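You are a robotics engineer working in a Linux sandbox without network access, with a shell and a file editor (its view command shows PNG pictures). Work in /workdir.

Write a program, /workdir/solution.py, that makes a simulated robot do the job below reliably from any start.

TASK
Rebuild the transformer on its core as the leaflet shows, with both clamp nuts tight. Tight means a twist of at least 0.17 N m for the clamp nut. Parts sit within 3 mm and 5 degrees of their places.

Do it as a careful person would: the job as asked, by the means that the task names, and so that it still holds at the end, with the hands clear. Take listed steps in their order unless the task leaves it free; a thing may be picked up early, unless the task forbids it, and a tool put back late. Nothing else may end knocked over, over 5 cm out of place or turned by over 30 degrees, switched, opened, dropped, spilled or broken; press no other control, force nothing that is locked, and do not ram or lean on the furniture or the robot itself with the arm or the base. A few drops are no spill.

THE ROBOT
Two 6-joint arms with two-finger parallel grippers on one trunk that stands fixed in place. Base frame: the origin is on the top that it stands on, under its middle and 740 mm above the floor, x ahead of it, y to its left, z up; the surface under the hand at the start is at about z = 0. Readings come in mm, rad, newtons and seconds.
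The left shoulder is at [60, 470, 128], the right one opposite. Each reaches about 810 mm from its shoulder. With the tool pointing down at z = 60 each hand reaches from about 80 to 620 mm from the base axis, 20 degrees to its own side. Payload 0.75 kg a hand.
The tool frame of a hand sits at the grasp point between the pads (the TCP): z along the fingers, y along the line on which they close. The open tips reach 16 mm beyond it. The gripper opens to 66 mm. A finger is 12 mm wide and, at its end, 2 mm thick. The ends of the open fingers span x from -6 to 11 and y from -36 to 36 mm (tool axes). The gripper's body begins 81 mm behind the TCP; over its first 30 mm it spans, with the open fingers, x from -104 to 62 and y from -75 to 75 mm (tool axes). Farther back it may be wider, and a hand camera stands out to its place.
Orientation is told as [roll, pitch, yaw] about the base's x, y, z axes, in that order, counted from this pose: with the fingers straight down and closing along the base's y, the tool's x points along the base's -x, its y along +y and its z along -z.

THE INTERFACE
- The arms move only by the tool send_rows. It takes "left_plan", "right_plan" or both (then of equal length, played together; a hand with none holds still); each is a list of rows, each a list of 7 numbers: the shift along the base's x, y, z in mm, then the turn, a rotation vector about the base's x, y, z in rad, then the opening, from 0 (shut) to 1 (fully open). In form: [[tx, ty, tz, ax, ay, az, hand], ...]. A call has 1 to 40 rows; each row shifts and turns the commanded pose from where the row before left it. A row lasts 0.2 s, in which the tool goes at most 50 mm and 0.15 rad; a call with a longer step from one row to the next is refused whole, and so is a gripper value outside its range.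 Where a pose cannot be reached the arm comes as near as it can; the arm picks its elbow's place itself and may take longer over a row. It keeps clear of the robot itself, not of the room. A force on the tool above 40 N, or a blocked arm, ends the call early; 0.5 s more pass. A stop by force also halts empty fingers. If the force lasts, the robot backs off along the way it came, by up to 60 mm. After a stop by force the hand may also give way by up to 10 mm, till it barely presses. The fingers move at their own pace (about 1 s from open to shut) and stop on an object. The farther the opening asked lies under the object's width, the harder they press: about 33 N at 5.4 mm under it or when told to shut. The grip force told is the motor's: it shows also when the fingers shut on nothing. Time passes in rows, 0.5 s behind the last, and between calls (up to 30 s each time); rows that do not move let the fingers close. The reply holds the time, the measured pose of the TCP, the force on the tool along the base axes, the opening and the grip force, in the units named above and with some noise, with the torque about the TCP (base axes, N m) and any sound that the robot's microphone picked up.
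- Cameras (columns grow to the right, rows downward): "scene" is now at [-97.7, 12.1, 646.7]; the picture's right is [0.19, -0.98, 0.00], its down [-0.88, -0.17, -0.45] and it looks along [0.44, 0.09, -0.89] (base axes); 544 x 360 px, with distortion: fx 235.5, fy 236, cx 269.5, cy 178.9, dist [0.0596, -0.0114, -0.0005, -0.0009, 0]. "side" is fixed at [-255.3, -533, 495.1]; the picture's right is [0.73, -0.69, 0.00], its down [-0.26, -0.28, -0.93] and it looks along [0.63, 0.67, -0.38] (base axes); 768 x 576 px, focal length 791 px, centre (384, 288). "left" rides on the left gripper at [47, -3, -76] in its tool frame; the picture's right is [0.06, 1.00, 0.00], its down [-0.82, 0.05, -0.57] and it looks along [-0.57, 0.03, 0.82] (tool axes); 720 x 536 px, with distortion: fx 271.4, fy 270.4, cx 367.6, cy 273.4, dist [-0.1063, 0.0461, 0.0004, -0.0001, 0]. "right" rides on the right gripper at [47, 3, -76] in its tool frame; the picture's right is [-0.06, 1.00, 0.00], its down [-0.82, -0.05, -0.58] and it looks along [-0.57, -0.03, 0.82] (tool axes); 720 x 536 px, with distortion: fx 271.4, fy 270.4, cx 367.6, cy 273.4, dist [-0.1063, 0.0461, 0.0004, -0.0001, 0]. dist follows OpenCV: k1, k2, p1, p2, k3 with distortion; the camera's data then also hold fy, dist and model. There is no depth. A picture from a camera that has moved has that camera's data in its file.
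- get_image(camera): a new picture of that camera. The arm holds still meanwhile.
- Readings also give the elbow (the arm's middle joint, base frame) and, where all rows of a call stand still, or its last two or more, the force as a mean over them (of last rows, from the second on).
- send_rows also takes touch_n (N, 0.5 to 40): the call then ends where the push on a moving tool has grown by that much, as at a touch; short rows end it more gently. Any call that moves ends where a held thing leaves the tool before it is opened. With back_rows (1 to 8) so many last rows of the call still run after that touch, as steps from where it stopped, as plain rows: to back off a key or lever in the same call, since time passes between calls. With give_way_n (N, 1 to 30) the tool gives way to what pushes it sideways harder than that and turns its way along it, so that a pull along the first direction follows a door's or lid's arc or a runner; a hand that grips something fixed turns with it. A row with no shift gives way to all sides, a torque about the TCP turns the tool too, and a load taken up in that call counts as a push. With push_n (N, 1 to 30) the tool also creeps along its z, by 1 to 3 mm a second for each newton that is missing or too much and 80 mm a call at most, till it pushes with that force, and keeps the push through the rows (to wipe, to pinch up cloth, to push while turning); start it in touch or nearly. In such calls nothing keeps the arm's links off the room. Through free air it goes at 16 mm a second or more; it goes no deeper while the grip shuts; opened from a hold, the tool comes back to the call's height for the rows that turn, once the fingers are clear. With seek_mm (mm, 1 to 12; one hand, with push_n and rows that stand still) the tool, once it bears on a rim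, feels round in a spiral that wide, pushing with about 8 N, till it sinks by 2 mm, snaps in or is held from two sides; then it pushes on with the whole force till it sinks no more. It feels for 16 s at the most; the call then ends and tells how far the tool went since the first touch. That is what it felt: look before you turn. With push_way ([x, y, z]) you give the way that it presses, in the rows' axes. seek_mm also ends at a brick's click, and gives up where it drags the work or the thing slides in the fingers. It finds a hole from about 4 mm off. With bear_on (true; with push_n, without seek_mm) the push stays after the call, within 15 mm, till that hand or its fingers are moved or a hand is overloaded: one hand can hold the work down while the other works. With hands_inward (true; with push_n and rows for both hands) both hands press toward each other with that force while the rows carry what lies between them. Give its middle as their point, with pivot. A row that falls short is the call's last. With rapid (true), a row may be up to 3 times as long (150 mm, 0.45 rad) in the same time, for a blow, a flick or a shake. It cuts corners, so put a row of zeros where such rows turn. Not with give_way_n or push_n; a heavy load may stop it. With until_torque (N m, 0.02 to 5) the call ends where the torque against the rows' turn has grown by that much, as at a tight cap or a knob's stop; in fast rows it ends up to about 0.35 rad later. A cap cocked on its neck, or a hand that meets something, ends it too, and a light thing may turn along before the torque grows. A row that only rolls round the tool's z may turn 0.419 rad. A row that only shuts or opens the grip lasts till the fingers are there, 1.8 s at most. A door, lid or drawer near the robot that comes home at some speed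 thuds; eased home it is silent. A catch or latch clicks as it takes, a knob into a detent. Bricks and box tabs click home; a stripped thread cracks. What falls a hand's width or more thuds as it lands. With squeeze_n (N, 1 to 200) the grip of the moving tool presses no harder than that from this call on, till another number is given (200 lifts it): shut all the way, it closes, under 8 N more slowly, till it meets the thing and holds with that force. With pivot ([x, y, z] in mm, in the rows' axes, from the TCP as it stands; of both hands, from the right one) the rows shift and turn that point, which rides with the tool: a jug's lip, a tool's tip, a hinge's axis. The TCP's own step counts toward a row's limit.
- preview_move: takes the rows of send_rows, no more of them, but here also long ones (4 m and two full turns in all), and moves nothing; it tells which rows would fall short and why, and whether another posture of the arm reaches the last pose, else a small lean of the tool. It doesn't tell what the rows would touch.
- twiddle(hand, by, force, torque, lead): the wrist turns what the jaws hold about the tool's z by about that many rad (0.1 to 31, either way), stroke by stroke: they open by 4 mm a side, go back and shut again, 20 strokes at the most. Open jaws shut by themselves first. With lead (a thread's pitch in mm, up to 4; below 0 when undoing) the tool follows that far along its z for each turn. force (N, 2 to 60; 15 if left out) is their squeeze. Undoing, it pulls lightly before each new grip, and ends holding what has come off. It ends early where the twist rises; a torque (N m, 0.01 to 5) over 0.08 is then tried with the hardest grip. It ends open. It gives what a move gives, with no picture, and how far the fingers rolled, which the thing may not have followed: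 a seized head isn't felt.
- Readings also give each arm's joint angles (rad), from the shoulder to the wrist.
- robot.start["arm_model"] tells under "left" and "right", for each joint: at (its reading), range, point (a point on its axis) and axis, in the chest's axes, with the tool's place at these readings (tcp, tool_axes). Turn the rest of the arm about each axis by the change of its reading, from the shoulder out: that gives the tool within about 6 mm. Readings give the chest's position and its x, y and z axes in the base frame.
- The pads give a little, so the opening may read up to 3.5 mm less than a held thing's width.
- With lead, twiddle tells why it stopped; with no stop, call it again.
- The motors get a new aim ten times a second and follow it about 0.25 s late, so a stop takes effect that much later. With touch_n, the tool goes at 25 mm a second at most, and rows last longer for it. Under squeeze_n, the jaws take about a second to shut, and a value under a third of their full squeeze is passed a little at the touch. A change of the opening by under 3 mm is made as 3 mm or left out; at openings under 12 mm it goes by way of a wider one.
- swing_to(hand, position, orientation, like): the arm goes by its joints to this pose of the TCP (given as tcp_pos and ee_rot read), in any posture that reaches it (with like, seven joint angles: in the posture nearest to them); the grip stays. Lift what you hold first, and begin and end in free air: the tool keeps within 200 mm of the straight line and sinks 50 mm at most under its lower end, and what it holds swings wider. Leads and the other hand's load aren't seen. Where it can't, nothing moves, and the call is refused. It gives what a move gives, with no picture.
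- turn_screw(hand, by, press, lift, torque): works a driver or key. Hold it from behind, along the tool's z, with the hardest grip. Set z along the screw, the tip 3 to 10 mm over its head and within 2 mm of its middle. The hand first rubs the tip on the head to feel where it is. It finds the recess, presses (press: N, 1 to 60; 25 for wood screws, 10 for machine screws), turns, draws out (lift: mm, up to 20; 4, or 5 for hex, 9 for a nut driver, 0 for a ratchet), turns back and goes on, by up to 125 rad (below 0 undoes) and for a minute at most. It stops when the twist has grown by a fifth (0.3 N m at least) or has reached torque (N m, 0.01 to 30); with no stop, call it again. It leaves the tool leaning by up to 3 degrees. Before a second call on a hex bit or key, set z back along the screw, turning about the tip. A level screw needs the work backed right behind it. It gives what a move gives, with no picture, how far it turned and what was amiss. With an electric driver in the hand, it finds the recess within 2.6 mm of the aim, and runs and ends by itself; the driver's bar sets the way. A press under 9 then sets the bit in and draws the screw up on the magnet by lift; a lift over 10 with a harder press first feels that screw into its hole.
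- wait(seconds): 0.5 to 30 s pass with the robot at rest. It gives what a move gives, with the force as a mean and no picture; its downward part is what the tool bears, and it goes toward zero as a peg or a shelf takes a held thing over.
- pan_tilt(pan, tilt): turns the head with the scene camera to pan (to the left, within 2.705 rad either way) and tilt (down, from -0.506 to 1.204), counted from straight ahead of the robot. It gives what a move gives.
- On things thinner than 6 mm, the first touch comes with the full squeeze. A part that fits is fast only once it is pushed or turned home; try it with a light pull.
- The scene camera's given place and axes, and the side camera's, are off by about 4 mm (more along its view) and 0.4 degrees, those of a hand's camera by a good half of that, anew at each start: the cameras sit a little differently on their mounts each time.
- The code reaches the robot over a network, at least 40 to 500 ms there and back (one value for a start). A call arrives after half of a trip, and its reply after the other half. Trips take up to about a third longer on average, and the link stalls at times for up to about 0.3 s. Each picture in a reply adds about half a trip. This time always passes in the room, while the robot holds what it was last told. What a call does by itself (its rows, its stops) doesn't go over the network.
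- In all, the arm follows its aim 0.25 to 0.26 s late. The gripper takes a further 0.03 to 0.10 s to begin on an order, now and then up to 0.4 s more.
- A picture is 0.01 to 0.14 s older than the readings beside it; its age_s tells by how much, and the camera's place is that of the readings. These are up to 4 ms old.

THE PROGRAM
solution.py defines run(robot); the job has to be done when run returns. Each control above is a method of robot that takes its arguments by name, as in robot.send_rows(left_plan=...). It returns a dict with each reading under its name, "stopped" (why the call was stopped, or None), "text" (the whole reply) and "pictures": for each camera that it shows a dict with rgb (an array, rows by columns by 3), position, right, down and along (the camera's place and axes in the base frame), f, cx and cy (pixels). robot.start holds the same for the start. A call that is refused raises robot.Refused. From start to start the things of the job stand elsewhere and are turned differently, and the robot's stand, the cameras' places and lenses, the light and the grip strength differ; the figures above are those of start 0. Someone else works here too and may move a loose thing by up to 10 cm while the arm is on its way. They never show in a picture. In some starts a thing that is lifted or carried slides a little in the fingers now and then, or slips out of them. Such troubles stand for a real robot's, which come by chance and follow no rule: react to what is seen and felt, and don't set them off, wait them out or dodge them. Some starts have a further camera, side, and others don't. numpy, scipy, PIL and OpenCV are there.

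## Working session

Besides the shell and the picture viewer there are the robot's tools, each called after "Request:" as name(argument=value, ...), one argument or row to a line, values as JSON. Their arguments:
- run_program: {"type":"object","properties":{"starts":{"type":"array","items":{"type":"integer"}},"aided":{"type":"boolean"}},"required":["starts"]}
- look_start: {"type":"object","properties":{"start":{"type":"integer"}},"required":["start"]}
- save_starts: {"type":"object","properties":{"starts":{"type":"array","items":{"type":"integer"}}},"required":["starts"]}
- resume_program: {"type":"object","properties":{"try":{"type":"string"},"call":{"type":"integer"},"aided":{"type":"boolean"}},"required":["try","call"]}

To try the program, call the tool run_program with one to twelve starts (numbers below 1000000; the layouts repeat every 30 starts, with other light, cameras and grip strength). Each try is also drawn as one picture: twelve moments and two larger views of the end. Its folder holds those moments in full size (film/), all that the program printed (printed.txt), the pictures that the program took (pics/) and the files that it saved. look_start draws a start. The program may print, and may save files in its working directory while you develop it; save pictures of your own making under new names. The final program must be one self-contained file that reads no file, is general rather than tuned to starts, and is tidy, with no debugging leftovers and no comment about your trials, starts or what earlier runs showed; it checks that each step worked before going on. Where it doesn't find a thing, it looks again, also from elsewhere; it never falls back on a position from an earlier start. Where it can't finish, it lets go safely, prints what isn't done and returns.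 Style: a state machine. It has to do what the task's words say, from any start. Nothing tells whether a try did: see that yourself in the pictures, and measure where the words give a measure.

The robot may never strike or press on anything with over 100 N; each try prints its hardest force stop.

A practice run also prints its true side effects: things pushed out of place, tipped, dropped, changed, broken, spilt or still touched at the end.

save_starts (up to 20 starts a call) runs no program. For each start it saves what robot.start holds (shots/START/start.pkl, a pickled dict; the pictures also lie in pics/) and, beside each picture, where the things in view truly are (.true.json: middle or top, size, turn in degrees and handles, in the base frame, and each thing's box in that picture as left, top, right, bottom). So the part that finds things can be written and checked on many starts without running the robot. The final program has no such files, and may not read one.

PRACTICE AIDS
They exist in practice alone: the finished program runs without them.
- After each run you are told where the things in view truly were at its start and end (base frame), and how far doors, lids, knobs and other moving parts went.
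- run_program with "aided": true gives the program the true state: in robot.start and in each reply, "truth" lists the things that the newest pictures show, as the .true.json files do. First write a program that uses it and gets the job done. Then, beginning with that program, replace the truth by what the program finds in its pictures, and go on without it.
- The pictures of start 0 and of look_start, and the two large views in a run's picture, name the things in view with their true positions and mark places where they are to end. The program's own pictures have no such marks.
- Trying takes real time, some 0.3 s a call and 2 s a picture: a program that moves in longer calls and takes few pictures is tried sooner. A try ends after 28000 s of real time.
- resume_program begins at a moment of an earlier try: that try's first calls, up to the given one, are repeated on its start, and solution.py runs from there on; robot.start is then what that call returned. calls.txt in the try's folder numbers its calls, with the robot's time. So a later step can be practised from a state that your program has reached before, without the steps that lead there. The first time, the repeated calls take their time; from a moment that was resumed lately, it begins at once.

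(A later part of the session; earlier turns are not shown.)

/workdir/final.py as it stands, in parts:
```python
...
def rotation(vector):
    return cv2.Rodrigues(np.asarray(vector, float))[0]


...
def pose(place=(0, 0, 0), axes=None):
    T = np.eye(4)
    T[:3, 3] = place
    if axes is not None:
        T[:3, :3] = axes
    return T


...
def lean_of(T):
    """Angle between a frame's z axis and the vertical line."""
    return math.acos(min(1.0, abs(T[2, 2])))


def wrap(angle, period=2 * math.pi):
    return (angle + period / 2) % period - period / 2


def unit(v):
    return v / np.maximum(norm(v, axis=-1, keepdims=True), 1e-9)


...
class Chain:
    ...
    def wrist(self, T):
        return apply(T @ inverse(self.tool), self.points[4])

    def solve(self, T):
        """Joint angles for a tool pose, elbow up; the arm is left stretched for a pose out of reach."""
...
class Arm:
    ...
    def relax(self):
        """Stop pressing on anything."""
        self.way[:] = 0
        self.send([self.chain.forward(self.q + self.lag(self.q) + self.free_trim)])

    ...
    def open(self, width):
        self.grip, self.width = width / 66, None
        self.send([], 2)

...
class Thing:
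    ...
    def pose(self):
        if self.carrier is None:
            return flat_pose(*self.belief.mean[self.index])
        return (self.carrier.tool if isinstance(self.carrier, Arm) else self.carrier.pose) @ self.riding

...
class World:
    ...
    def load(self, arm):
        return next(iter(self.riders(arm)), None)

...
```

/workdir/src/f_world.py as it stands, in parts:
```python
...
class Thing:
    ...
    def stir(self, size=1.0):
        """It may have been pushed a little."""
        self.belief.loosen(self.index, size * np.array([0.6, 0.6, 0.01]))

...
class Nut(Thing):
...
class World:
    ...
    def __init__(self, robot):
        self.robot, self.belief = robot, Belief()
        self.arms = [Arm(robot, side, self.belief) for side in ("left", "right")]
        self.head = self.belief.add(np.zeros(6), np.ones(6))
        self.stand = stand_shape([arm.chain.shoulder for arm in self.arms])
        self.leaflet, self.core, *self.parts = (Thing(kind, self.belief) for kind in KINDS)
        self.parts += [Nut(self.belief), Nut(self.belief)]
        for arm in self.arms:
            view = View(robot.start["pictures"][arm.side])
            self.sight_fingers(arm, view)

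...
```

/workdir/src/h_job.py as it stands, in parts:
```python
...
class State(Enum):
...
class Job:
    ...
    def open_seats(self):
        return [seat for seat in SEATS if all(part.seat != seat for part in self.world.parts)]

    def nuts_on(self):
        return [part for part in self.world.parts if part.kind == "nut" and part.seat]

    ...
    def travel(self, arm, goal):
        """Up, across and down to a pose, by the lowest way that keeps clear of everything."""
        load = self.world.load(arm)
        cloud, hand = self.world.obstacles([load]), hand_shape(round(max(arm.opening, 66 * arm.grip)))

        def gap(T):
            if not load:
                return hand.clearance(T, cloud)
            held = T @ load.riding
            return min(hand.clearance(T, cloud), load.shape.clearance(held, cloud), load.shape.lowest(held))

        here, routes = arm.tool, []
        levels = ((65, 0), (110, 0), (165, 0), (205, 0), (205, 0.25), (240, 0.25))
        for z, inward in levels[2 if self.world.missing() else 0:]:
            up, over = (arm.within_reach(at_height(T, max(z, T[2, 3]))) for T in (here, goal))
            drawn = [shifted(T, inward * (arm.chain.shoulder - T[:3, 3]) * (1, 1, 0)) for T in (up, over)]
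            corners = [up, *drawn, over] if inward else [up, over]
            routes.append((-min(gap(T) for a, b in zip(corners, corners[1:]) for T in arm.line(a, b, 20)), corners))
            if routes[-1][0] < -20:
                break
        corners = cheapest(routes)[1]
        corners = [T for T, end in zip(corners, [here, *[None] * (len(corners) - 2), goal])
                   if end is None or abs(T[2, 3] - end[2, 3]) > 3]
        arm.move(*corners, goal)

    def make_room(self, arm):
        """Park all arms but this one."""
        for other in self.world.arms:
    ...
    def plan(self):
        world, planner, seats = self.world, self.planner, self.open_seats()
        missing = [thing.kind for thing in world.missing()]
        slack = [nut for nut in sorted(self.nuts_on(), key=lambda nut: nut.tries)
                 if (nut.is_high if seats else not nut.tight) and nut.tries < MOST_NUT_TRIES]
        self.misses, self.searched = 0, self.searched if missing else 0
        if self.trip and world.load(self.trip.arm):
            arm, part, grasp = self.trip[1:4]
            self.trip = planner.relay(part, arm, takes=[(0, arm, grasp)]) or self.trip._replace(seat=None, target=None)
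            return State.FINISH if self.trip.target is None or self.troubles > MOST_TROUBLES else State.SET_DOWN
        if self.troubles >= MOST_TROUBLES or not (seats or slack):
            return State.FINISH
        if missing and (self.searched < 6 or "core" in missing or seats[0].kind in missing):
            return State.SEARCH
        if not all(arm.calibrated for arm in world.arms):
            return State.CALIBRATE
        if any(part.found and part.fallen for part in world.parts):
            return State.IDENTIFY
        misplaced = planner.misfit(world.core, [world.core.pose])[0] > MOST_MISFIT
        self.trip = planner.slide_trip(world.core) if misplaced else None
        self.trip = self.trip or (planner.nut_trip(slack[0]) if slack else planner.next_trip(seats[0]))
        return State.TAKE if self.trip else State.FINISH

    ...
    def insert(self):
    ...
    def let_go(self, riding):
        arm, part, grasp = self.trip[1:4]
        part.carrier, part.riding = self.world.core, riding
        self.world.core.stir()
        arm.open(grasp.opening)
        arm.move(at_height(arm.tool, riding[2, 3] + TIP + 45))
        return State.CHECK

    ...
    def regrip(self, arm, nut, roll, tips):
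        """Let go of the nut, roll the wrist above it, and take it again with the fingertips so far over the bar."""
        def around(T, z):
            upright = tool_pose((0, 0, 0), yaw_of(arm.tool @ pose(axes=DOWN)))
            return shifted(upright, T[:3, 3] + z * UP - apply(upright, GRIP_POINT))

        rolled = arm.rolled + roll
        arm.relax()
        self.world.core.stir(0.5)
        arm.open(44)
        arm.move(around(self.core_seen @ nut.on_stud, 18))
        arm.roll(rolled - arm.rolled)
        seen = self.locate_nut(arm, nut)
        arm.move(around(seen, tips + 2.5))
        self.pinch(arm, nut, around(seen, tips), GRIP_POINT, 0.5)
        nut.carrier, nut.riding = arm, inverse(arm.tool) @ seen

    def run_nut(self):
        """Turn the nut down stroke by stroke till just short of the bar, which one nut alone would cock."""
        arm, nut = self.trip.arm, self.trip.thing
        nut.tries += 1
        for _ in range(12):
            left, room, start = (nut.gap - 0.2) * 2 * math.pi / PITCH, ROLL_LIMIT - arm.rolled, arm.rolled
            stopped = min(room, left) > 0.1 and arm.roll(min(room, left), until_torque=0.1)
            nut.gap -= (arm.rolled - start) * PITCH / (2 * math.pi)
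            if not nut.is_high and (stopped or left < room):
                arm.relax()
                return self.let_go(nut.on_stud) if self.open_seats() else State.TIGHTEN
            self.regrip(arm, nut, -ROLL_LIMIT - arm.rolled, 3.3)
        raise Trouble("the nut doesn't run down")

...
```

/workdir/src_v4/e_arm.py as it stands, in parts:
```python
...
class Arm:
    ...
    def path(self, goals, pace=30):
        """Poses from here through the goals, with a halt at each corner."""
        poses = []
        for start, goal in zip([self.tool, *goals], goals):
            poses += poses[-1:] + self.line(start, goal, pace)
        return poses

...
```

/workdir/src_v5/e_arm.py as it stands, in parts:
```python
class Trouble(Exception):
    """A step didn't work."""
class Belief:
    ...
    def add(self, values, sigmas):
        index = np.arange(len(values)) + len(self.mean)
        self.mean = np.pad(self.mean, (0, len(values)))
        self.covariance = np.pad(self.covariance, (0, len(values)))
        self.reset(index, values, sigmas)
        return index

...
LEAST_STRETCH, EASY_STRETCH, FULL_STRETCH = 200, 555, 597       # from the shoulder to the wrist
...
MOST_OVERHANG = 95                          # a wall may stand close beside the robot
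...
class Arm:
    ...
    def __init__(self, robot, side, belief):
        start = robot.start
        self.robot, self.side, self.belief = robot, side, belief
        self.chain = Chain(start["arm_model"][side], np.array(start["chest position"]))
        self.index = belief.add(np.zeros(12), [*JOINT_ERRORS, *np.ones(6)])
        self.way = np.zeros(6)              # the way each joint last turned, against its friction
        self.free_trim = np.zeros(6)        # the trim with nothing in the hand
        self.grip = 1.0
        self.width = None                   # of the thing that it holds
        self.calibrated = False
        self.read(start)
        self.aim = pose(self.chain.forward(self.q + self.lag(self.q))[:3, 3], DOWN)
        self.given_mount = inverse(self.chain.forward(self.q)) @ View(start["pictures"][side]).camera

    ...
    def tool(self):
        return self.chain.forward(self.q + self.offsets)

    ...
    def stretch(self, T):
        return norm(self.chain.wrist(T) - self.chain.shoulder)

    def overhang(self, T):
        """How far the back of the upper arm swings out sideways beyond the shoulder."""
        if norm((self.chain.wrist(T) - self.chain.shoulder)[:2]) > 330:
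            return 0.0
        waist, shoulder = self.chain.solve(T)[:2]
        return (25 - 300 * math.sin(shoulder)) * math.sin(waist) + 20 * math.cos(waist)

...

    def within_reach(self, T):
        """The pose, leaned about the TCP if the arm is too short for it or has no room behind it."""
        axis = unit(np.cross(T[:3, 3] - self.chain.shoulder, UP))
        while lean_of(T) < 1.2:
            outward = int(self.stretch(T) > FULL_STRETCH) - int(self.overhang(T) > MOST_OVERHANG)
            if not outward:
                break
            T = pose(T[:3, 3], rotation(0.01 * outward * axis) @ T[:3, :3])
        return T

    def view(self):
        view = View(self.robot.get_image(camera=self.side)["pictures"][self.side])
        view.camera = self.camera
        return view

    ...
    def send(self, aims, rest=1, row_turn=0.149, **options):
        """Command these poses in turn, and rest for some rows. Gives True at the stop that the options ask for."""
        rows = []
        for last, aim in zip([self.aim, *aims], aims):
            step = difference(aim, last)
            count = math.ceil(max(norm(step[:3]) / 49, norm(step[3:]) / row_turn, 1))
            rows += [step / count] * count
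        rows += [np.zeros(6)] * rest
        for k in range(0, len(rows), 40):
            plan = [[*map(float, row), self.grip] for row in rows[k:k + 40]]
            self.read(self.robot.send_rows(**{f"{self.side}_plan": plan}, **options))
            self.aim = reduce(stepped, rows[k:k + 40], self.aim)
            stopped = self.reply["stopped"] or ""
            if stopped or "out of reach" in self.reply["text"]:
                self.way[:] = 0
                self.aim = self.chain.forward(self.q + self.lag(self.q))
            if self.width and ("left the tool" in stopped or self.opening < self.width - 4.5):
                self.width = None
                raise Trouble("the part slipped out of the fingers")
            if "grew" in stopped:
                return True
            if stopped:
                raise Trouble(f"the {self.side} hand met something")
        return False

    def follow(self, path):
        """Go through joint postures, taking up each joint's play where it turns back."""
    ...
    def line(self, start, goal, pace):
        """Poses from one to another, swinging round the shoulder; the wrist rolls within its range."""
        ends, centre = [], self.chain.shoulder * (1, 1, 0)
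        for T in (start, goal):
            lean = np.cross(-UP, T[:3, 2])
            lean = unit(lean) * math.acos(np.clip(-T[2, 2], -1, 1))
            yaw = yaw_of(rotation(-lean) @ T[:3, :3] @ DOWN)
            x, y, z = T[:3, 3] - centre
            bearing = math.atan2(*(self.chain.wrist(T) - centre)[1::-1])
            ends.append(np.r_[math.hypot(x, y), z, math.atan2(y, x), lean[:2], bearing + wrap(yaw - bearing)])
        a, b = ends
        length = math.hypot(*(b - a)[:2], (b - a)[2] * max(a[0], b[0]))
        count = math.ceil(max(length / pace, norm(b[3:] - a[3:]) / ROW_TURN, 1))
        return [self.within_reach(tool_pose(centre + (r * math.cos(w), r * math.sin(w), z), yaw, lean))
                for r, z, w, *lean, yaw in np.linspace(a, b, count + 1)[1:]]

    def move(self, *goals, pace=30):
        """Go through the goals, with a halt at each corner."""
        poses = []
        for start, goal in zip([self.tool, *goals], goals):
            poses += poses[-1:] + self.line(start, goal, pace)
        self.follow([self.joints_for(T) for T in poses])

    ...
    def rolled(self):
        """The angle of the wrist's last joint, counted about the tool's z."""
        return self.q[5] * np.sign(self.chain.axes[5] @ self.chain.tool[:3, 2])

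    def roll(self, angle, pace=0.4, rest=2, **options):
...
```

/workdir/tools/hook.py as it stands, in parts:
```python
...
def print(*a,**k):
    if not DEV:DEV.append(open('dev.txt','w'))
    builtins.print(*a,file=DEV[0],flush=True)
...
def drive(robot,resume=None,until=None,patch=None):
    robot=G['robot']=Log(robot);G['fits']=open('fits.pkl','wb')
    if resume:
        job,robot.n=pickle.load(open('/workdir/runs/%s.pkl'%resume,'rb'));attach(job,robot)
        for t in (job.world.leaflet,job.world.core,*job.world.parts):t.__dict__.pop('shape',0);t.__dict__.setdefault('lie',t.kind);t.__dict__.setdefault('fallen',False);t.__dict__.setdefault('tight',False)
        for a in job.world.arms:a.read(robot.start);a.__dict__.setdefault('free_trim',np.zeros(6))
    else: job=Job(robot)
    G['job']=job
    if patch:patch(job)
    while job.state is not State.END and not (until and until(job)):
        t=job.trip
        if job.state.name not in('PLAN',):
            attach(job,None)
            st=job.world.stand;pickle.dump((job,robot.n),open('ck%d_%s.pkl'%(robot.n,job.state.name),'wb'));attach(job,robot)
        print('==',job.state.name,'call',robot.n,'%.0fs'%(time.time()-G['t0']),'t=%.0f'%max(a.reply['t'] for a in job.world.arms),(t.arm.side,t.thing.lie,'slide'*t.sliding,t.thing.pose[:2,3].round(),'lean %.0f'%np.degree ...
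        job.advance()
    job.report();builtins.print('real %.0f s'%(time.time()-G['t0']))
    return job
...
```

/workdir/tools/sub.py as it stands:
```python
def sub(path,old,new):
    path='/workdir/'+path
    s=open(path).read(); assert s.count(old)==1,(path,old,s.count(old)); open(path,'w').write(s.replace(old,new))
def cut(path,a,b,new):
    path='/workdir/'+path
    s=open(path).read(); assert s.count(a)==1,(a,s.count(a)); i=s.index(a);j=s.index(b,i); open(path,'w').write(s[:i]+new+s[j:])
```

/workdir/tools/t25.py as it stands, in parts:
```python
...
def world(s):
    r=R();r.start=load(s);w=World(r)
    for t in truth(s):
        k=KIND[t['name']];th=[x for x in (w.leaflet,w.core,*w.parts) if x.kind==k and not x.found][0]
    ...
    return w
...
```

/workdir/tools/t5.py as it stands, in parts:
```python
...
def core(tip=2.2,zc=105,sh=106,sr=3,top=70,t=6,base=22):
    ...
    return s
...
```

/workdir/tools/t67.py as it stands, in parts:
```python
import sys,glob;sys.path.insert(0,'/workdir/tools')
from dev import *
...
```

View /tmp/m.png

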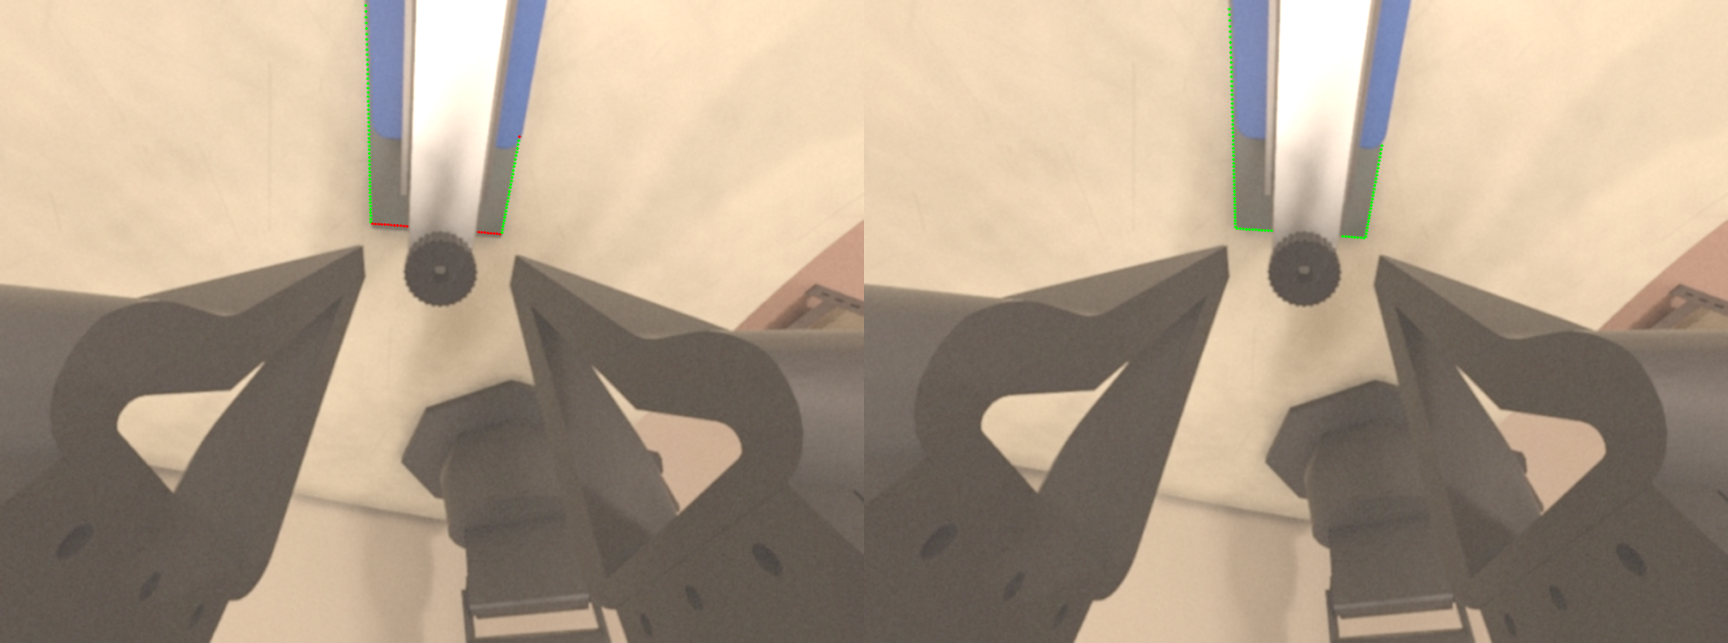

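```bash
cd /workdir && cat > /tmp/e3.py <<'EOF'
import sys;sys.path.insert(0,'/workdir/tools')
from sub import *
J='src/h_job.py'
sub(J,"self.world.core.stir(0.5)","self.world.core.stir(2)")
sub(J,"sorted(self.nuts_on(), key=lambda nut: nut.tries)","sorted(self.nuts_on(), key=lambda nut: (not nut.is_high, nut.tries))")
sub(J,"""            if not nut.is_high and (stopped or left < room):
                arm.relax()
                return self.let_go(nut.on_stud) if self.open_seats() else State.TIGHTEN
""","""            if left < room and not stopped or stopped and nut.gap < 2:
                arm.relax()
                alone = any(other.is_high for other in self.world.nuts if other is not nut)
                return self.let_go(nut.on_stud) if alone else State.TIGHTEN
""")
sub(J,"if left < room and not stopped or stopped and nut.gap < 2:","if nut.gap < 2 and (stopped or left < room):")
sub(J,"""[part for part in self.world.parts if part.kind == "nut" and part.seat]""","[nut for nut in self.world.nuts if nut.seat]")
W='src/f_world.py'
sub(W,"        self.parts += [Nut(self.belief), Nut(self.belief)]\n","        self.nuts = [Nut(self.belief), Nut(self.belief)]\n        self.parts += self.nuts\n")
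EOF
python /tmp/e3.py; grep -h " core s" runs/042_*/dev.txt | sed 's/.* core s\([0-9.]*\).*/\1/' | sort | awk '{b=int($1*20)/20; h[b]++} END{for(k in h)print k,h[k]}' | sort -n; grep -h -A12 "doesn't get down" runs/042_start50/dev.txt | cut -c1-170; n=$(grep -n "doesn't get down" runs/042_start50/dev.txt | cut -d: -f1); sed -n "$((n-52)),$((n))p" runs/042_start50/dev.txt | cut -c1-200
```

```text
0.2 1
0.25 1
0.55 8
0.6 38
0.65 127
0.7 199
0.75 272
0.8 172
0.85 47
0.9 6
!! SET_DOWN: the shunt doesn't get down to the table
== RECOVER call 88 200s t=166 
    move [ 376 -210  190] err [ 1.7  2.6  0.6 -2.8 -0.4  2.9] F [ 2  0 -6] 
== SURVEY call 90 203s t=170 
    move [ 330 -451  230] err [-0.9  0.  -3.1 -0.8 -0.   2. ] F [-5  0 -4] 
== PLAN call 92 214s t=172 
== SET_DOWN call 92 214s t=172 
    move [ 390 -342   55] err [ 0.1 -0.1 -0.   0.4 -0.6  0.9] F [2 0 4] 
    v055 c94 shunt on edge s0.90 n57 chi0 [-0.  -0.1  0.1 -0.2  0.   0. ]
    v056 c94 shunt on edge s0.90 n57 chi0 [-0.  -0.4  0.4 -0.4  0.   0. ]
    move [ 390 -342   37] err [-0.5 -0.2 -1.  -0.2 -0.4  1.5] F [2 0 3] 
    move [ 390 -342   27] err [-0.2  0.1 -0.2  0.1 -0.4  1.5] F [ 3 -2  6] 
    dip 0.5 [ 390.3 -342.3   26.9] F [ 1 -1 11]
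    judge bare winding True [ 0.2 -0.7  0. ]
== PLAN call 52 128s t=94 
== TAKE call 52 128s t=94 ('left', 'shunt', '', array([332.,  13.]), 'lean 0', 'seat', '0.1')
    move [332  13  77] err [-2.8 -0.6 -2.8  0.2  0.1 -0.2] F [ 1 -2  3] 
    v041 c54 shunt s0.66 n87 chi1 [ 2.1  0.4  0.1  0.  -0.  -3.6]
    move [334  14  37] err [-0.4  0.6 -0.5  0.1 -0.  -0. ] F [ 0 -2  3] 
    v042 c56 shunt s0.58 n91 chi1 [ 0.5  0.2  0.3  0.  -0.  -0.1]
    move [335  14  31] err [ 0.6 -0.4  0.5  0.1 -0.1  0.1] F [ 1 -1  3] 
    move [335  14  23] err [ 0.5 -0.6  0.  -0.3  0.2 -0. ] F [ 1 -1  3] 
    nudge True 1 calls [ 0.15  0.22 -0.  ] [-0.   0.3 -0. ]
    closed True 38.6 32.8
== CARRY call 60 139s t=105 
!! CARRY: the part slipped out of the fingers
== RECOVER call 61 142s t=107 
    move [303  20 190] err [ 0.2  0.2  1.9  0.  -0.   0. ] F [-5 10 -4] 
== SURVEY call 64 144s t=111 
    move [330 451 230] err [-0.7  0.9 -0.5 -0.2 -0.4  0.2] F [7 0 2] 
== PLAN call 66 153s t=116 
== IDENTIFY call 66 153s t=116 
    move [310  32  75] err [-1.   1.3 -2.   0.4  0.2 -0.1] F [ 0 -2  3] 
    v043 c68 shunt s0.32 n82 chi1 [ 2.9 -1.6  0.   0.   0.   7.3]
    v044 c68 shunt on edge s0.58 n75 chi0 [-0.1  0.3  0.   0.   0.   6.5]
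    lies [(np.float64(0.58), 'shunt on edge', [309.9, 32.8, 0.0], 18), (np.float64(0.32), 'shunt', [312.9, 30.9, 0.0], 19)]
    move [277  21 135] err [-1.1 -0.6 -1.2  0.1 -0.7  0.1] F [1 0 4] 
    v045 c70 shunt on edge s0.85 n79 chi0 [-0.3 -0.4 -0.   0.   0.   0.2]
    v046 c70 shunt s0.62 n80 chi11 [-3.3  0.2 -0.2  0.   0.  -0.4]
    lies [(np.float64(1.42), 'shunt on edge', [309.6, 32.4, -0.0], 18), (np.float64(0.89), 'shunt', [309.6, 31.1, -0.2], 18)]
    move [337  55  90] err [ 0.5 -0.1  0.9  0.3  0.9  0. ] F [ 0 -2  3] 
    v047 c72 shunt on edge s0.84 n93 chi0 [0.1 0.1 0.  0.  0.  0.2]
    v048 c72 shunt s0.47 n95 chi1 [ 0.3 -0.8 -0.   0.   0.   0.1]
    lies [(np.float64(2.27), 'shunt on edge', [309.7, 32.5, 0.0], 18), (np.float64(1.36), 'shunt', [310.0, 30.3, -0.2], 18)]
== PLAN call 72 172s t=138 
== TAKE call 72 173s t=138 ('right', 'shunt on edge', '', array([310.,  32.]), 'lean 12', array([ 395., -217.]), '2.4')
    move [330 451 230] err [ 0.1 -1.  -0.3 -0.2 -0.9 -0. ] F [ 6 -2  2] 
    move [311  30  81] err [ 3.  -2.2  0.7  0.2  0.1 -0.3] F [ -7 -10  -1] 
    v049 c75 shunt on edge s0.58 n81 chi1 [ 1.2  0.4  0.2  0.  -0.  -0.5]
    move [312  30  41] err [-1.9 -0.2 -0.2  0.2 -0.1 -0.2] F [0 0 2] 
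    v050 c77 shunt on edge s0.52 n84 chi1 [ 0.4  0.2  0.3  0.  -0.   0. ]
    move [312  30  35] err [-1.5  0.1 -0.5  0.  -0.   0.1] F [2 3 3] 
    move [312  30  28] err [ 0.3 -0.2  0.  -0.  -0.   0.1] F [1 2 3] 
    nudge True 1 calls [ 0.64  0.31 -0.18] [-0. -0. -0.]
    closed True 7.8 32.9
== SET_DOWN call 81 187s t=156 
    move [ 377 -225   50] err [ -0.5 -17.1 -12.7  13.   -0.9 -12. ] F [ 6  6 -1] ['right hand out of reach, approached as far as the arm can: row 27 (row 27: joint 6 at its end (1 is at the shoulder);
    v051 c83 shunt on edge s0.92 n57 chi0 [-0.4  0.8 -0.3  0.7  0.8  0.8]
    v052 c83 shunt on edge s0.92 n57 chi0 [-0.8  0.9 -0.1  0.8  1.   1. ]
    move [ 377 -225   32] err [ -0.3 -16.6 -30.3  12.1  -1.7 -12.5] F [ 3  3 -2] ['right hand out of reach, approached as far as the arm can: row 1 (row 1: joint 6 at its end (1 is at the shoulder); s
    move [ 377 -225   22] err [ -0.1 -15.9 -39.9  11.9  -1.9 -12. ] F [ 4  4 -2] ['right hand out of reach, approached as far as the arm can: row 1 (row 1: joint 6 at its end (1 is at the shoulder); s
    dip 0.1 [ 376.6 -209.3   61.6] F [1 1 2]
    dip -0.6 [ 377.2 -208.9   62.2] F [0 0 5]
    v053 c88 shunt on edge s0.92 n57 chi0 [-0.1  0.   0.1  0.1  0.1  0.1]
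    v054 c88 shunt on edge s0.92 n57 chi0 [-0.4  0.1  0.2  0.2  0.3  0.3]
!! SET_DOWN: the shunt doesn't get down to the table
```

```bash
cd /workdir && grep -m1 "joint 6 at its end" runs/042_start50/dev.txt | cut -c1-900; python tools/calls.py 042_start50 80 88 | cut -c1-260; n=$(grep -n "doesn't get down" runs/042_start50/dev.txt | cut -d: -f1); sed -n "$((n+12)),$((n+50))p" runs/042_start50/dev.txt | cut -c1-170; cat src/d_chain.py; cat tools/calls.py; grep -c "out of reach" runs/04[12]*/dev.txt | grep -v ":0"
```

```text
    move [ 377 -225   50] err [ -0.5 -17.1 -12.7  13.   -0.9 -12. ] F [ 6  6 -1] ['right hand out of reach, approached as far as the arm can: row 27 (row 27: joint 6 at its end (1 is at the shoulder); short by 10.0 mm and 0.122 rad)']
80 right 2 rows sum [-0.15 -0.24 -1.79 -0.    0.   -0.  ] -> [317.2, 20.7, 24.5] [0.035, -0.229, 1.927] F [0.8, 2.1, 3.2] q [ 1.02  0.73  1.15  0.22  1.15 -0.99] None []
81 right 2 rows sum [0. 0. 0. 0. 0. 0.] -> [316.9, 20.4, 23.6] [0.037, -0.229, 1.925] F [-1.6, -3.5, 3.6] q [ 1.02  0.73  1.15  0.22  1.15 -0.99] None []
82 right 31 rows sum [  67.5  -268.62   18.36    1.06   -0.37   -2.79] -> [384.4, -226.9, 58.7] [0.719, -0.385, -0.972] F [6.5, 6.2, -1.0] q [ 0.87  0.08  2.33 -1.47  0.46  2.98] None ['right hand out of reach, approached as far as the arm can: row 27 (row 27:
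83 get_image {'camera': 'right'}
84 right 4 rows sum [ -1.51 -20.02 -33.26   0.2   -0.05  -0.23] -> [384.0, -227.9, 58.3] [0.718, -0.382, -0.979] F [3.2, 3.0, -2.2] q [ 0.87  0.08  2.33 -1.46  0.47  2.98] None ['right hand out of reach, approached as far as the arm can: row 1 (row 1: joint 6 
85 right 4 rows sum [ -0.91 -19.03 -42.48   0.2   -0.06  -0.22] -> [383.7, -228.5, 58.0] [0.715, -0.377, -0.988] F [4.1, 3.8, -2.1] q [ 0.87  0.08  2.33 -1.45  0.47  2.98] None ['right hand out of reach, approached as far as the arm can: row 1 (row 1: joint 6 
86 right 3 rows sum [-0.58 -0.62 -4.98 -0.01  0.01  0.  ] -> [383.7, -228.7, 57.9] [0.715, -0.377, -0.988] F [0.7, 1.2, 1.5] q [ 0.87  0.08  2.33 -1.45  0.47  2.98] None []
87 right 3 rows sum [-0.29 -0.28 -2.16 -0.    0.    0.  ] -> [384.4, -228.3, 58.5] [0.718, -0.386, -0.979] F [0.5, 0.4, 5.4] q [ 0.87  0.08  2.33 -1.46  0.47  2.98] None []
88 get_image {'camera': 'right'}
    dip 0.5 [ 390.3 -342.3   26.9] F [ 1 -1 11]
    dip 0.0 [ 390.6 -342.3   26.9] F [-4 -1 11]
    dip -0.0 [ 390.6 -342.1   26.9] F [-3 -2 16]
    move [ 387 -343   56] err [ 0.7 -0.2 -1.  -0.4  0.   1.4] F [ 0  0 -5] 
== PLAN call 102 231s t=189 
== TAKE call 102 231s t=189 ('right', 'shunt on edge', '', array([ 390., -340.]), 'lean 0', array([ 385., -340.]), '0.0')
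    move [ 390 -340   82] err [-1.1 -0.3 -2.1 -0.2  0.3  1.5] F [-6 -2 -2] 
    v057 c104 shunt on edge s0.56 n73 chi5 [-4.5  0.   0.1  0.   0.  -3.5]
    move [ 386 -340   42] err [-0.2  1.4 -1.2  0.1  0.2  1. ] F [2 0 4] 
    v058 c106 shunt on edge s0.63 n81 chi0 [-0.2 -0.4  0.2  0.   0.  -0. ]
    move [ 386 -340   36] err [-0.5 -0.2  0.4 -0.   0.2  1.1] F [2 1 4] 
    move [ 386 -340   28] err [ 0.9 -1.1  0.5  0.1 -0.2  1. ] F [0 0 3] 
    nudge True 1 calls [ 0.09 -0.65 -0.71] [ 0.1 -0.1  2.4]
    closed True 7.8 33.1
== SET_DOWN call 110 240s t=198 
    move [ 404 -340   49] err [-1.3  0.4  1.8  1.7  0.2  1.2] F [2 0 2] 
    v059 c112 shunt on edge s0.92 n54 chi1 [ 0.4 -0.6  0.4  0.5 -0.  -0.9]
    v060 c112 shunt on edge s0.92 n54 chi0 [ 0.5 -0.7  0.6  0.5 -0.  -0.9]
    move [ 403 -339   31] err [ 0.1  1.2 -1.2  1.3  0.3  1.8] F [2 1 3] 
    move [ 403 -339   21] err [ 0.3 -0.3  0.1  1.3 -0.4  0.9] F [-10  -2   5] 
    dip 0.1 [ 403.  -338.6   20.8] F [-9 -3  9]
    dip 0.2 [ 403.1 -338.6   20.5] F [-8 -3 12]
    move [ 426 -338   40] err [-0.6 -0.7  1.7  1.4  0.5  1.2] F [-12  -3   1] 
    move [ 427 -337   67] err [-0.6  0.4  0.5  1.5 -0.1  1. ] F [ 0  0 -5] 
== SURVEY call 120 253s t=210 
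    move [ 330 -451  230] err [ -96.2 -113.4  127.5  -33.9  -42.5  -75.6] F [ 1  0 -5] ['right hand out of reach, approached as far as the arm can: row 2 (row 2: joint 5 
== PLAN call 122 261s t=211 
== IDENTIFY call 122 261s t=211 
    move [ 388 -340   75] err [-1.4  0.9 -7.5 -0.2  0.4 -0.1] F [8 2 0] 
    v061 c124 shunt s0.62 n88 chi2 [ 7.5 -0.1  0.   0.   0.  -2.5]
    v062 c124 shunt on edge s0.41 n85 chi2 [ 8.2 -0.5  0.   0.   0.  -2.3]
    lies [(np.float64(0.61), 'shunt', [395.0, -340.1, 0.0], -2), (np.float64(0.4), 'shunt on edge', [395.7, -340.5, 0.0], -2)]
    move [ 402 -374   75] err [ 1.8 -0.3  0.7 -0.4 -0.1 -0. ] F [-3  0  1] 
    v063 c126 shunt s0.59 n85 chi1 [-0.   0.7  0.2  0.   0.   0.5]
    v064 c126 shunt on edge s0.39 n94 chi9 [-2.7 -1.1 -0.1  0.   0.   0.3]
    lies [(np.float64(1.2), 'shunt', [395.0, -339.4, 0.2], -2), (np.float64(0.75), 'shunt on edge', [393.0, -341.6, -0.1], -2)]
    move [ 377 -309   75] err [ 1.9  1.2  2.9  1.3 -0.5 -0.2] F [-6 -2 -1] 
    v065 c128 shunt s0.74 n97 chi2 [-0.5 -1.3  0.1  0.   0.  -0.1]
    v066 c128 shunt on edge s0.35 n96 chi6 [ 2.4  0.6  0.1  0.   0.  -0.2]
# ---------------------------------------------------------------- the arms

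def turn_between(axis, u, v):
    """The angle about an axis that takes the direction u to v."""
    return math.atan2(axis @ np.cross(u, v), u @ v - (axis @ u) * (axis @ v))


class Chain:
    """Forward and inverse kinematics of one six-joint arm with a spherical wrist."""

    def __init__(self, model, chest):
        real = [i for i, axis in enumerate(model["axis"]) if any(axis)]
        self.at, self.range = np.array(model["at"])[real], np.array(model["range"])[real]
        self.axes = unit(np.array(model["axis"])[real])
        self.points = np.array(model["point"])[real] + chest
        u, _, v = np.linalg.svd(np.array(model["tool_axes"]).T)
        self.tool = pose(np.array(model["tcp"]) + chest, u @ v)
        self.shoulder = self.points[1]

    def links(self, q):
        """The rigid motion of each link from the model's posture."""
        moves = [np.eye(4)]
        for axis, point, angle in zip(self.axes, self.points, q - self.at):
            R = rotation(axis * angle)
            moves.append(moves[-1] @ pose(point - R @ point, R))
        return moves[1:]

    def forward(self, q):
        return self.links(q)[-1] @ self.tool

    def twists(self, q):
        """Each joint's twist in the base frame."""
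        moves = self.links(q)
        axes = np.array([T[:3, :3] @ a for T, a in zip(moves, self.axes)])
        points = np.array([apply(T, p) for T, p in zip(moves, self.points)])
        return np.c_[np.cross(points, axes), axes]

    def jacobian(self, q):
        """How the joints shift the TCP and turn the tool."""
        twists = self.twists(q)
        return np.c_[twists[:, :3] + np.cross(twists[:, 3:], self.forward(q)[:3, 3]), twists[:, 3:]].T

    def wrist(self, T):
        return apply(T @ inverse(self.tool), self.points[4])

    def solve(self, T):
        """Joint angles for a tool pose, elbow up; the arm is left stretched for a pose out of reach."""
        a, (_, shoulder, elbow, _, wrist, _) = self.axes, self.points
        upper, fore, goal = elbow - shoulder, wrist - elbow, self.wrist(T) - shoulder
        t0 = turn_between(a[0], upper + fore, goal)
        bend = turn_between(a[2], upper, fore)
        cosine = (goal @ goal - upper @ upper - fore @ fore) / (2 * norm(upper) * norm(fore))
        t2 = math.copysign(math.acos(np.clip(cosine, -1, 1)), bend) - bend
        t1 = turn_between(a[1], upper + rotation(a[2] * t2) @ fore, rotation(-a[0] * t0) @ goal)
        arm = rotation(a[0] * t0) @ rotation(a[1] * t1) @ rotation(a[2] * t2)
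        rest = arm.T @ T[:3, :3] @ self.tool[:3, :3].T
        bend = turn_between(a[4], a[3], a[5])
        t4 = math.copysign(math.acos(np.clip(a[3] @ rest @ a[5], -1, 1)), bend) - bend
        t3 = turn_between(a[3], rotation(a[4] * t4) @ a[5], rest @ a[5])
        t5 = turn_between(a[5], a[4], (rotation(a[3] * t3) @ rotation(a[4] * t4)).T @ rest @ a[4])
        return wrap(self.at + (t0, t1, t2, t3, t4, t5))


import sys;sys.path.insert(0,'/workdir/tools')
from dev import *
np.set_printoptions(suppress=True,linewidth=200,precision=2)
L=[x for x in readlog('/workdir/runs/'+sys.argv[1]) if x[0]!='note']
for n in range(int(sys.argv[2]),int(sys.argv[3])+1):
    k,kw,r=L[n]
    if k!='send_rows':print(n,k,kw);continue
    h=[a for a in kw if a.endswith('plan')][0][:-5];P=np.array(kw[h+'_plan'])
    print(n,h,len(P),'rows sum',P[:,:6].sum(0),'->',r[h+'_tcp_pos'],r[h+'_ee_rot'],'F',r[h+'_force'],'q',np.delete(r[h+'_joint angles'],2),r['stopped'],extra(r))
    if len(sys.argv)>4:print(P)
runs/042_start43/dev.txt:2
runs/042_start50/dev.txt:4
```

```bash
cd /workdir && grep -B6 -A3 "out of reach" runs/042_start43/dev.txt | cut -c1-330; grep "joint 5" runs/042_start50/dev.txt | cut -c1-500; python tools/calls.py 042_start50 118 123 | cut -c1-220;  python - <<'EOF'
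import pickle,numpy as np
s=pickle.load(open('/workdir/shots/0/start.pkl','rb'));print(np.array(s['arm_model']['left']['range']))
EOF
```

```text
    dip 1.0 [370.5 166.3  22.3] F [ 5 -8  6]
    dip 0.0 [370.6 166.6  22.3] F [ 0 -2  6]
    dip 0.1 [370.6 166.8  22.3] F [-1  1  8]
    move [369 146  45] err [ 0.6 -0.3  1.5 -0.3  0.  -0.2] F [-8 13  0] 
    move [369 146  72] err [ 0.4  0.3  1.1 -0.2 -0.5  0.2] F [ 0  0 -5] 
== SURVEY call 347 615s t=555 
    move [330 451 230] err [-37.1 303.6  77.5 -34.4  34.1 -85.7] F [-2  4 -4] ['left hand out of reach, approached as far as the arm can: row 4 (row 4: joint 5 at its end (1 is at the shoulder); short by 3.0 mm and 0.017 rad)']
== PLAN call 349 617s t=556 
== IDENTIFY call 349 617s t=556 
    move [368 180  75] err [-1.1  1.  -4.9  0.6  0.3 -0.2] F [ 6 -8 -1] 
--
    dip 1.5 [380.5 180.4  20.7] F [-4  3  3]
    dip 0.0 [380.4 180.5  20.7] F [2 0 7]
    dip 0.1 [380.4 180.5  20.6] F [2 1 9]
    move [399 180  45] err [ 0.2  0.9  2.7 -0.  -0.5  0.1] F [-12   8   0] 
    move [399 180  82] err [-0.5 -0.   0.7  0.2  0.1  0.2] F [ 0 -1 -4] 
== SURVEY call 377 677s t=616 
    move [330 451 230] err [ -68.8  271.5   84.5  -65.2    0.5 -167. ] F [-3  1 -4] ['left hand out of reach, approached as far as the arm can: row 3 (row 3: joint 5 at its end (1 is at the shoulder); short by 9.0 mm and 0.017 rad)']
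== PLAN call 379 679s t=617 
== IDENTIFY call 379 679s t=617 
    move [370 180  75] err [-0.5  1.3 -6.6 -0.2  0.2  0.1] F [ 8 -8  0] 
    move [ 330 -451  230] err [ -96.2 -113.4  127.5  -33.9  -42.5  -75.6] F [ 1  0 -5] ['right hand out of reach, approached as far as the arm can: row 2 (row 2: joint 5 at its end (1 is at the shoulder); short by 13.0 mm and 0.0 rad)']
118 right 2 rows sum [0. 0. 0. 0. 0. 0.] -> [401.9, -342.9, 25.3] [0.923, -0.046, 1.555] F [-4.1, -0.6, 0.4] q [ 0.23  0.79  1.3   0.24  1.94 -1.37] None []
119 right 5 rows sum [23.18 -1.13 15.71 -0.02  0.01 -0.01] -> [425.7, -342.8, 42.6] [0.916, -0.023, 1.541] F [-12.0, -2.7, 0.8] q [ 0.23  0.84  1.15  0.24  2.04 -1.32] None []
120 right 2 rows sum [ 1.02  0.12 39.63 -0.02 -0.02 -0.02] -> [426.4, -343.6, 71.1] [0.92, 0.004, 1.527] F [0.2, 0.0, -4.6] q [ 0.23  0.8   1.12  0.25  2.11 -1.28] None []
121 right 20 rows sum [-107.9  -108.7   145.96   -0.64   -0.79   -1.32] -> [425.1, -344.2, 107.1] [0.918, 0.026, 1.512] F [1.0, -0.5, -4.7] q [ 0.23  0.75  1.09  0.26  2.19 -1.23] None ['right hand out of reach, approach
122 get_image {'camera': 'scene'}
123 right 12 rows sum [-43.01  -0.48 -34.38  -0.46  -0.82  -0.97] -> [383.7, -346.2, 81.0] [0.047, 0.019, 0.424] F [8.3, 2.5, -0.3] q [ 0.34  0.09  1.97  0.05  1.11 -0.11] None []
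[[-3.05433  3.05433]
 [-1.81514  1.22173]
 [ 0.       0.     ]
 [ 0.03491  3.10669]
 [-3.05433  3.05433]
 [-1.8326   2.19911]
 [-3.05433  3.05433]]
```

```bash
cd /workdir && awk '/CARRY: the part slipped/{f++} f==1' runs/042_start43/dev.txt | grep -vE "^    v[0-9]" | sed 's/np.float64//g' | cut -c1-190 | sed -n 1,75p
```

```text
!! CARRY: the part slipped out of the fingers
== RECOVER call 315 551s t=491 
    move [330 124 190] err [ 1.  -1.7 -1.9  0.2  0.2  0. ] F [ 0 -1 -6] 
== SURVEY call 318 553s t=495 
    move [330 451 230] err [-1.  -2.2 -1.   0.5  0.7  0.1] F [8 0 2] 
== PLAN call 320 557s t=501 
== SEARCH call 320 557s t=501 
    move [288 179 200] err [ 2.5  1.3  0.2  0.1  0.1 -0.3] F [-5  7 -3] 
== PLAN call 322 563s t=504 
== IDENTIFY call 322 563s t=504 
    move [322 170 105] err [-0.5  2.7 -0.8  0.3  0.3  0.3] F [2 0 4] 
    lies [((0.53), 'nut upside down', [321.4, 167.6, 0.0], 0), ((0.49), 'nut', [320.8, 168.4, 0.0], 0), ((0.36), 'nut on edge', [321.3, 165.3, 0.0], -79), ((0.35), 'nut on edge', [323.7, 170
    move [291 150 135] err [ 0.9 -0.5 -0.1 -0.5  0.4 -0.1] F [ 1 -1  4] 
    lies [((1.09), 'nut upside down', [321.5, 167.3, -0.0], 0), ((0.9), 'nut', [320.7, 167.1, -0.1], 0), ((0.57), 'nut on edge', [320.5, 162.8, -0.1], -78), ((0.54), 'nut on edge', [324.1, 1
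    move [344 194  75] err [-2.4  1.1 -0.6  0.1 -0.7  0.2] F [ 0 -1  3] 
    lies [((1.79), 'nut upside down', [321.7, 167.3, -0.1], 0), ((1.3), 'nut', [321.6, 167.2, -0.1], 0), ((0.83), 'nut on edge', [325.2, 171.2, -0.2], 39), ((0.7), 'nut on edge', [320.2, 162
== PLAN call 328 583s t=521 
== TAKE call 328 584s t=521 ('left', 'nut upside down', '', array([322., 167.]), 'lean 46', array([370., 187.]), '4.6')
    move [331 167  76] err [ 1.2  0.4  0.5  0.1  0.9 -0.1] F [ 3 -1  4] 
    move [332 167  36] err [-0.1  0.   1.1 -0.3  0.  -0. ] F [ 1 -2  4] 
    move [331 167  30] err [-0.8 -0.3  0.   0.   0.   0.1] F [ 1 -1  3] 
    move [331 167  22] err [ 0.2 -0.1 -0.6  0.1 -0.  -0.1] F [ 3 -1  3] 
    nudge True 1 calls [ 0.28 -0.13 -0.66] [ 0.1 -0.1 -0.1]
    closed True 22.6 32.6
== SET_DOWN call 336 596s t=537 
    move [370 168  52] err [ 0.1  1.8 -0.9 -0.3  0.8 -0.5] F [ 1 -2  3] 
    move [370 166  35] err [ 1.7  0.3  0.5 -0.4 -0.2 -0. ] F [ 0 -1  2] 
    move [370 166  25] err [ 0.1 -0.8  1.1 -0.1 -0.1 -0.1] F [-2  2  2] 
    dip 1.0 [370.5 166.3  22.3] F [ 5 -8  6]
    dip 0.0 [370.6 166.6  22.3] F [ 0 -2  6]
    dip 0.1 [370.6 166.8  22.3] F [-1  1  8]
    move [369 146  45] err [ 0.6 -0.3  1.5 -0.3  0.  -0.2] F [-8 13  0] 
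    move [369 146  72] err [ 0.4  0.3  1.1 -0.2 -0.5  0.2] F [ 0  0 -5] 
== SURVEY call 347 615s t=555 
    move [330 451 230] err [-37.1 303.6  77.5 -34.4  34.1 -85.7] F [-2  4 -4] ['left hand out of reach, approached as far as the arm can: row 4 (row 4: joint 5 at its end (1 is at the should
== PLAN call 349 617s t=556 
== IDENTIFY call 349 617s t=556 
    move [368 180  75] err [-1.1  1.  -4.9  0.6  0.3 -0.2] F [ 6 -8 -1] 
    lies [((0.55), 'nut on edge', [366.5, 179.3, 0.0], -89), ((0.35), 'nut on edge', [366.4, 183.4, 0.0], 91), ((0.34), 'nut', [366.1, 182.8, 0.0], 1), ((0.3), 'nut upside down', [366.7, 181
    move [338 158  75] err [ 0.8  0.3 -0.5 -0.3  0.2  0. ] F [ 4 -4 -3] 
    lies [((1.07), 'nut on edge', [366.4, 179.4, -0.1], -88), ((0.73), 'nut on edge', [366.3, 184.0, -0.0], 91), ((0.57), 'nut', [366.7, 182.6, 0.0], 1), ((0.56), 'nut upside down', [366.3, 
    move [386 209  75] err [ 2.1 -2.1 -1.  -0.  -0.8 -0. ] F [ 0 -1 -1] 
    lies [((1.67), 'nut on edge', [366.3, 179.2, -0.1], -88), ((1.12), 'nut on edge', [366.3, 183.1, 0.0], 91), ((0.86), 'nut upside down', [366.3, 181.0, -0.0], 1), ((0.86), 'nut', [366.6, 
== PLAN call 355 637s t=574 
== TAKE call 355 637s t=574 ('left', 'nut on edge', '', array([366., 179.]), 'lean 46', array([358., 180.]), '4.5')
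    move [366 192  87] err [-1.2 -0.8  1.9 -1.3  0.4 -0.3] F [0 0 3] 
    move [366 192  47] err [-0.7 -1.4 -0.4 -0.1  0.1 -0.5] F [ 1 -1  3] 
    move [366 191  41] err [ 0.2 -2.2  0.7 -0.3 -0.3 -0.3] F [-5  3  3] 
    move [366 191  41] err [0.4 0.2 0.5 0.  0.  0. ] F [-7  3  1] 
    move [366 191  24] err [-0.4  0.9 -1.2  0.3  0.5  0.3] F [2 0 3] 
    nudge True 1 calls [ 0.67  0.55 -0.85] [-0.  -0.1  0.1]
    closed True 23.0 33.7
== SET_DOWN call 364 650s t=591 
    move [378 180  50] err [-0.3  0.1 -0.3  0.6 -0.9  0.6] F [ 2 -1  3] 
    move [382 180  33] err [ 0.4 -0.5  1.6 -0.3 -0.5 -0.1] F [11 -6 -3] 
    move [382 180  23] err [ 0.1  0.6 -1.8 -0.1  0.4  0.2] F [ 3 -1  3] 
    dip 2.8 [381.3 180.   22.2] F [ 3 -2  3]
    dip 1.5 [380.5 180.4  20.7] F [-4  3  3]
    dip 0.0 [380.4 180.5  20.7] F [2 0 7]
    dip 0.1 [380.4 180.5  20.6] F [2 1 9]
    move [399 180  45] err [ 0.2  0.9  2.7 -0.  -0.5  0.1] F [-12   8   0] 
    move [399 180  82] err [-0.5 -0.   0.7  0.2  0.1  0.2] F [ 0 -1 -4] 
== SURVEY call 377 677s t=616 
    move [330 451 230] err [ -68.8  271.5   84.5  -65.2    0.5 -167. ] F [-3  1 -4] ['left hand out of reach, approached as far as the arm can: row 3 (row 3: joint 5 at its end (1 is at the 
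== PLAN call 379 679s t=617 
== IDENTIFY call 379 679s t=617 
    move [370 180  75] err [-0.5  1.3 -6.6 -0.2  0.2  0.1] F [ 8 -8  0] 
    lies [((0.67), 'nut', [368.9, 180.3, 0.0], -1), ((0.4), 'nut upside down', [369.5, 179.8, 0.0], 0), ((0.39), 'nut on edge', [371.0, 178.5, 0.0], -43), ((0.31), 'nut on edge', [371.7, 181
    move [341 159  75] err [-0.5 -0.9 -0.3 -0.  -0.4  0.3] F [ 7 -6 -1] 
    lies [((1.34), 'nut', [368.8, 180.6, -0.0], -1), ((0.74), 'nut upside down', [369.4, 181.0, 0.1], 0), ((0.71), 'nut on edge', [370.6, 177.3, -0.1], -43), ((0.7), 'nut on edge', [370.8, 1
    move [388 210  75] err [ 0.4  1.  -0.1  0.5  1.  -0.2] F [ 8 -7 -1] 
    lies [((2.11), 'nut', [368.8, 180.3, -0.1], -1), ((1.12), 'nut upside down', [369.0, 180.6, 0.2], 0), ((0.96), 'nut on edge', [370.3, 182.4, -0.3], 47), ((0.87), 'nut on edge', [370.3, 1
== PLAN call 385 699s t=634 
== TAKE call 385 699s t=634 ('left', 'nut', '', array([369., 180.]), 'lean 0', 'seat', '0.0')
    move [369 180  82] err [-0.2 -1.5 -0.6 -0.9 -0.6  0.1] F [-5  4 -1] 
```

```bash
cd /workdir && grep -c "out of reach" runs/0[23]*/dev.txt | grep -v ":0" | tail; cat > /tmp/e4.py <<'EOF'
import sys;sys.path.insert(0,'/workdir/tools')
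from sub import *
A='src/e_arm.py'
cut(A,"    def within_reach(self, T):","    def view(self):",'''    def within_reach(self, T):
        """The pose, leaned about the TCP if the arm is too short for it, too bent, or has no room behind it."""
        axis = unit(np.cross(T[:3, 3] - self.chain.shoulder, UP))
        for _ in range(120):
            too_bent = lean_of(T) > 0.3 and self.chain.solve(T)[4] > self.chain.range[4, 1] - 0.1
            outward = int(too_bent or self.stretch(T) > FULL_STRETCH) - int(self.overhang(T) > MOST_OVERHANG)
            if not outward or lean_of(T) > 1.2:
                break
            T = pose(T[:3, 3], rotation(0.01 * outward * axis) @ T[:3, :3])
        return T

''')
sub(A,"""            bearing = math.atan2(*(self.chain.wrist(T) - centre)[1::-1])
            ends.append(np.r_[math.hypot(x, y), z, math.atan2(y, x), lean[:2], bearing + wrap(yaw - bearing)])
""","""            rolled = math.atan2(*(self.chain.wrist(T) - centre)[1::-1]) - self.roll_sign * self.chain.solve(T)[5]
            ends.append(np.r_[math.hypot(x, y), z, math.atan2(y, x), lean[:2], rolled + wrap(yaw - rolled)])
""")
sub(A,"""        return self.q[5] * np.sign(self.chain.axes[5] @ self.chain.tool[:3, 2])
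""","""        return self.roll_sign * self.q[5]
""")
sub(A,"""        self.index = belief.add(""","""        self.roll_sign = np.sign(self.chain.axes[5] @ self.chain.tool[:3, 2])
        self.index = belief.add(""")
sub(A,"""            stopped = self.reply["stopped"] or ""
            if stopped or "out of reach" in self.reply["text"]:
""","""            stopped, fell_short = self.reply["stopped"] or "", "out of reach" in self.reply["text"]
            if stopped or fell_short:
""")
sub(A,"""                raise Trouble(f"the {self.side} hand met something")
""","""                raise Trouble(f"the {self.side} hand met something")
            if fell_short:
                break
""")
J='src/h_job.py'
sub(J,"""        arm.move(*corners, goal)
""","""        arm.move(*corners, goal)
        if norm(arm.tool[:3, 3] - goal[:3, 3]) > 35:
            raise Trouble(f"the {arm.side} hand doesn't get there")
""")
sub('tools/hook.py',"a.__dict__.setdefault('free_trim',np.zeros(6))","a.__dict__.setdefault('free_trim',np.zeros(6));a.roll_sign=np.sign(a.chain.axes[5]@a.chain.tool[:3,2])")
EOF
python /tmp/e4.py; cat tools/t55.py; grep -h "    move" runs/04[12]*/dev.txt | sed 's/.*err \[\(.*\)\] F.*/\1/' | awk '{d=sqrt($1*$1+$2*$2+$3*$3); b=int(d/5)*5; h[b]++} END{for(k in h)print k,h[k]}' | sort -n
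```

```text
runs/029_start3/dev.txt:2
from t25 import *
for s in map(int,sys.argv[1:]):
    w=world(s);P=Planner(w);o=[]
    for p in w.parts[2:]:
        for lie in TURNS:
            if lie.startswith(p.kind):
                t0=time.time();p.lie=lie;t=P.turn_trip(p);p.lie=p.kind
                o.append('%s: '%lie[:2]+lie[-4:]+(' NONE' if not t else ' %s/%d %s c%.1f'%(t.arm.side[0],np.degrees(lean_of(t.grasp.pose)),'turn' if t.target[2,2]<.9 else 'RELAY',t.cost))+' %.0fs'%(time.time()-t0))
    print(s,' | '.join(o))
0 5538
5 214
10 19
15 9
20 13
25 2
30 1
40 1
195 1
290 1
315 1
```

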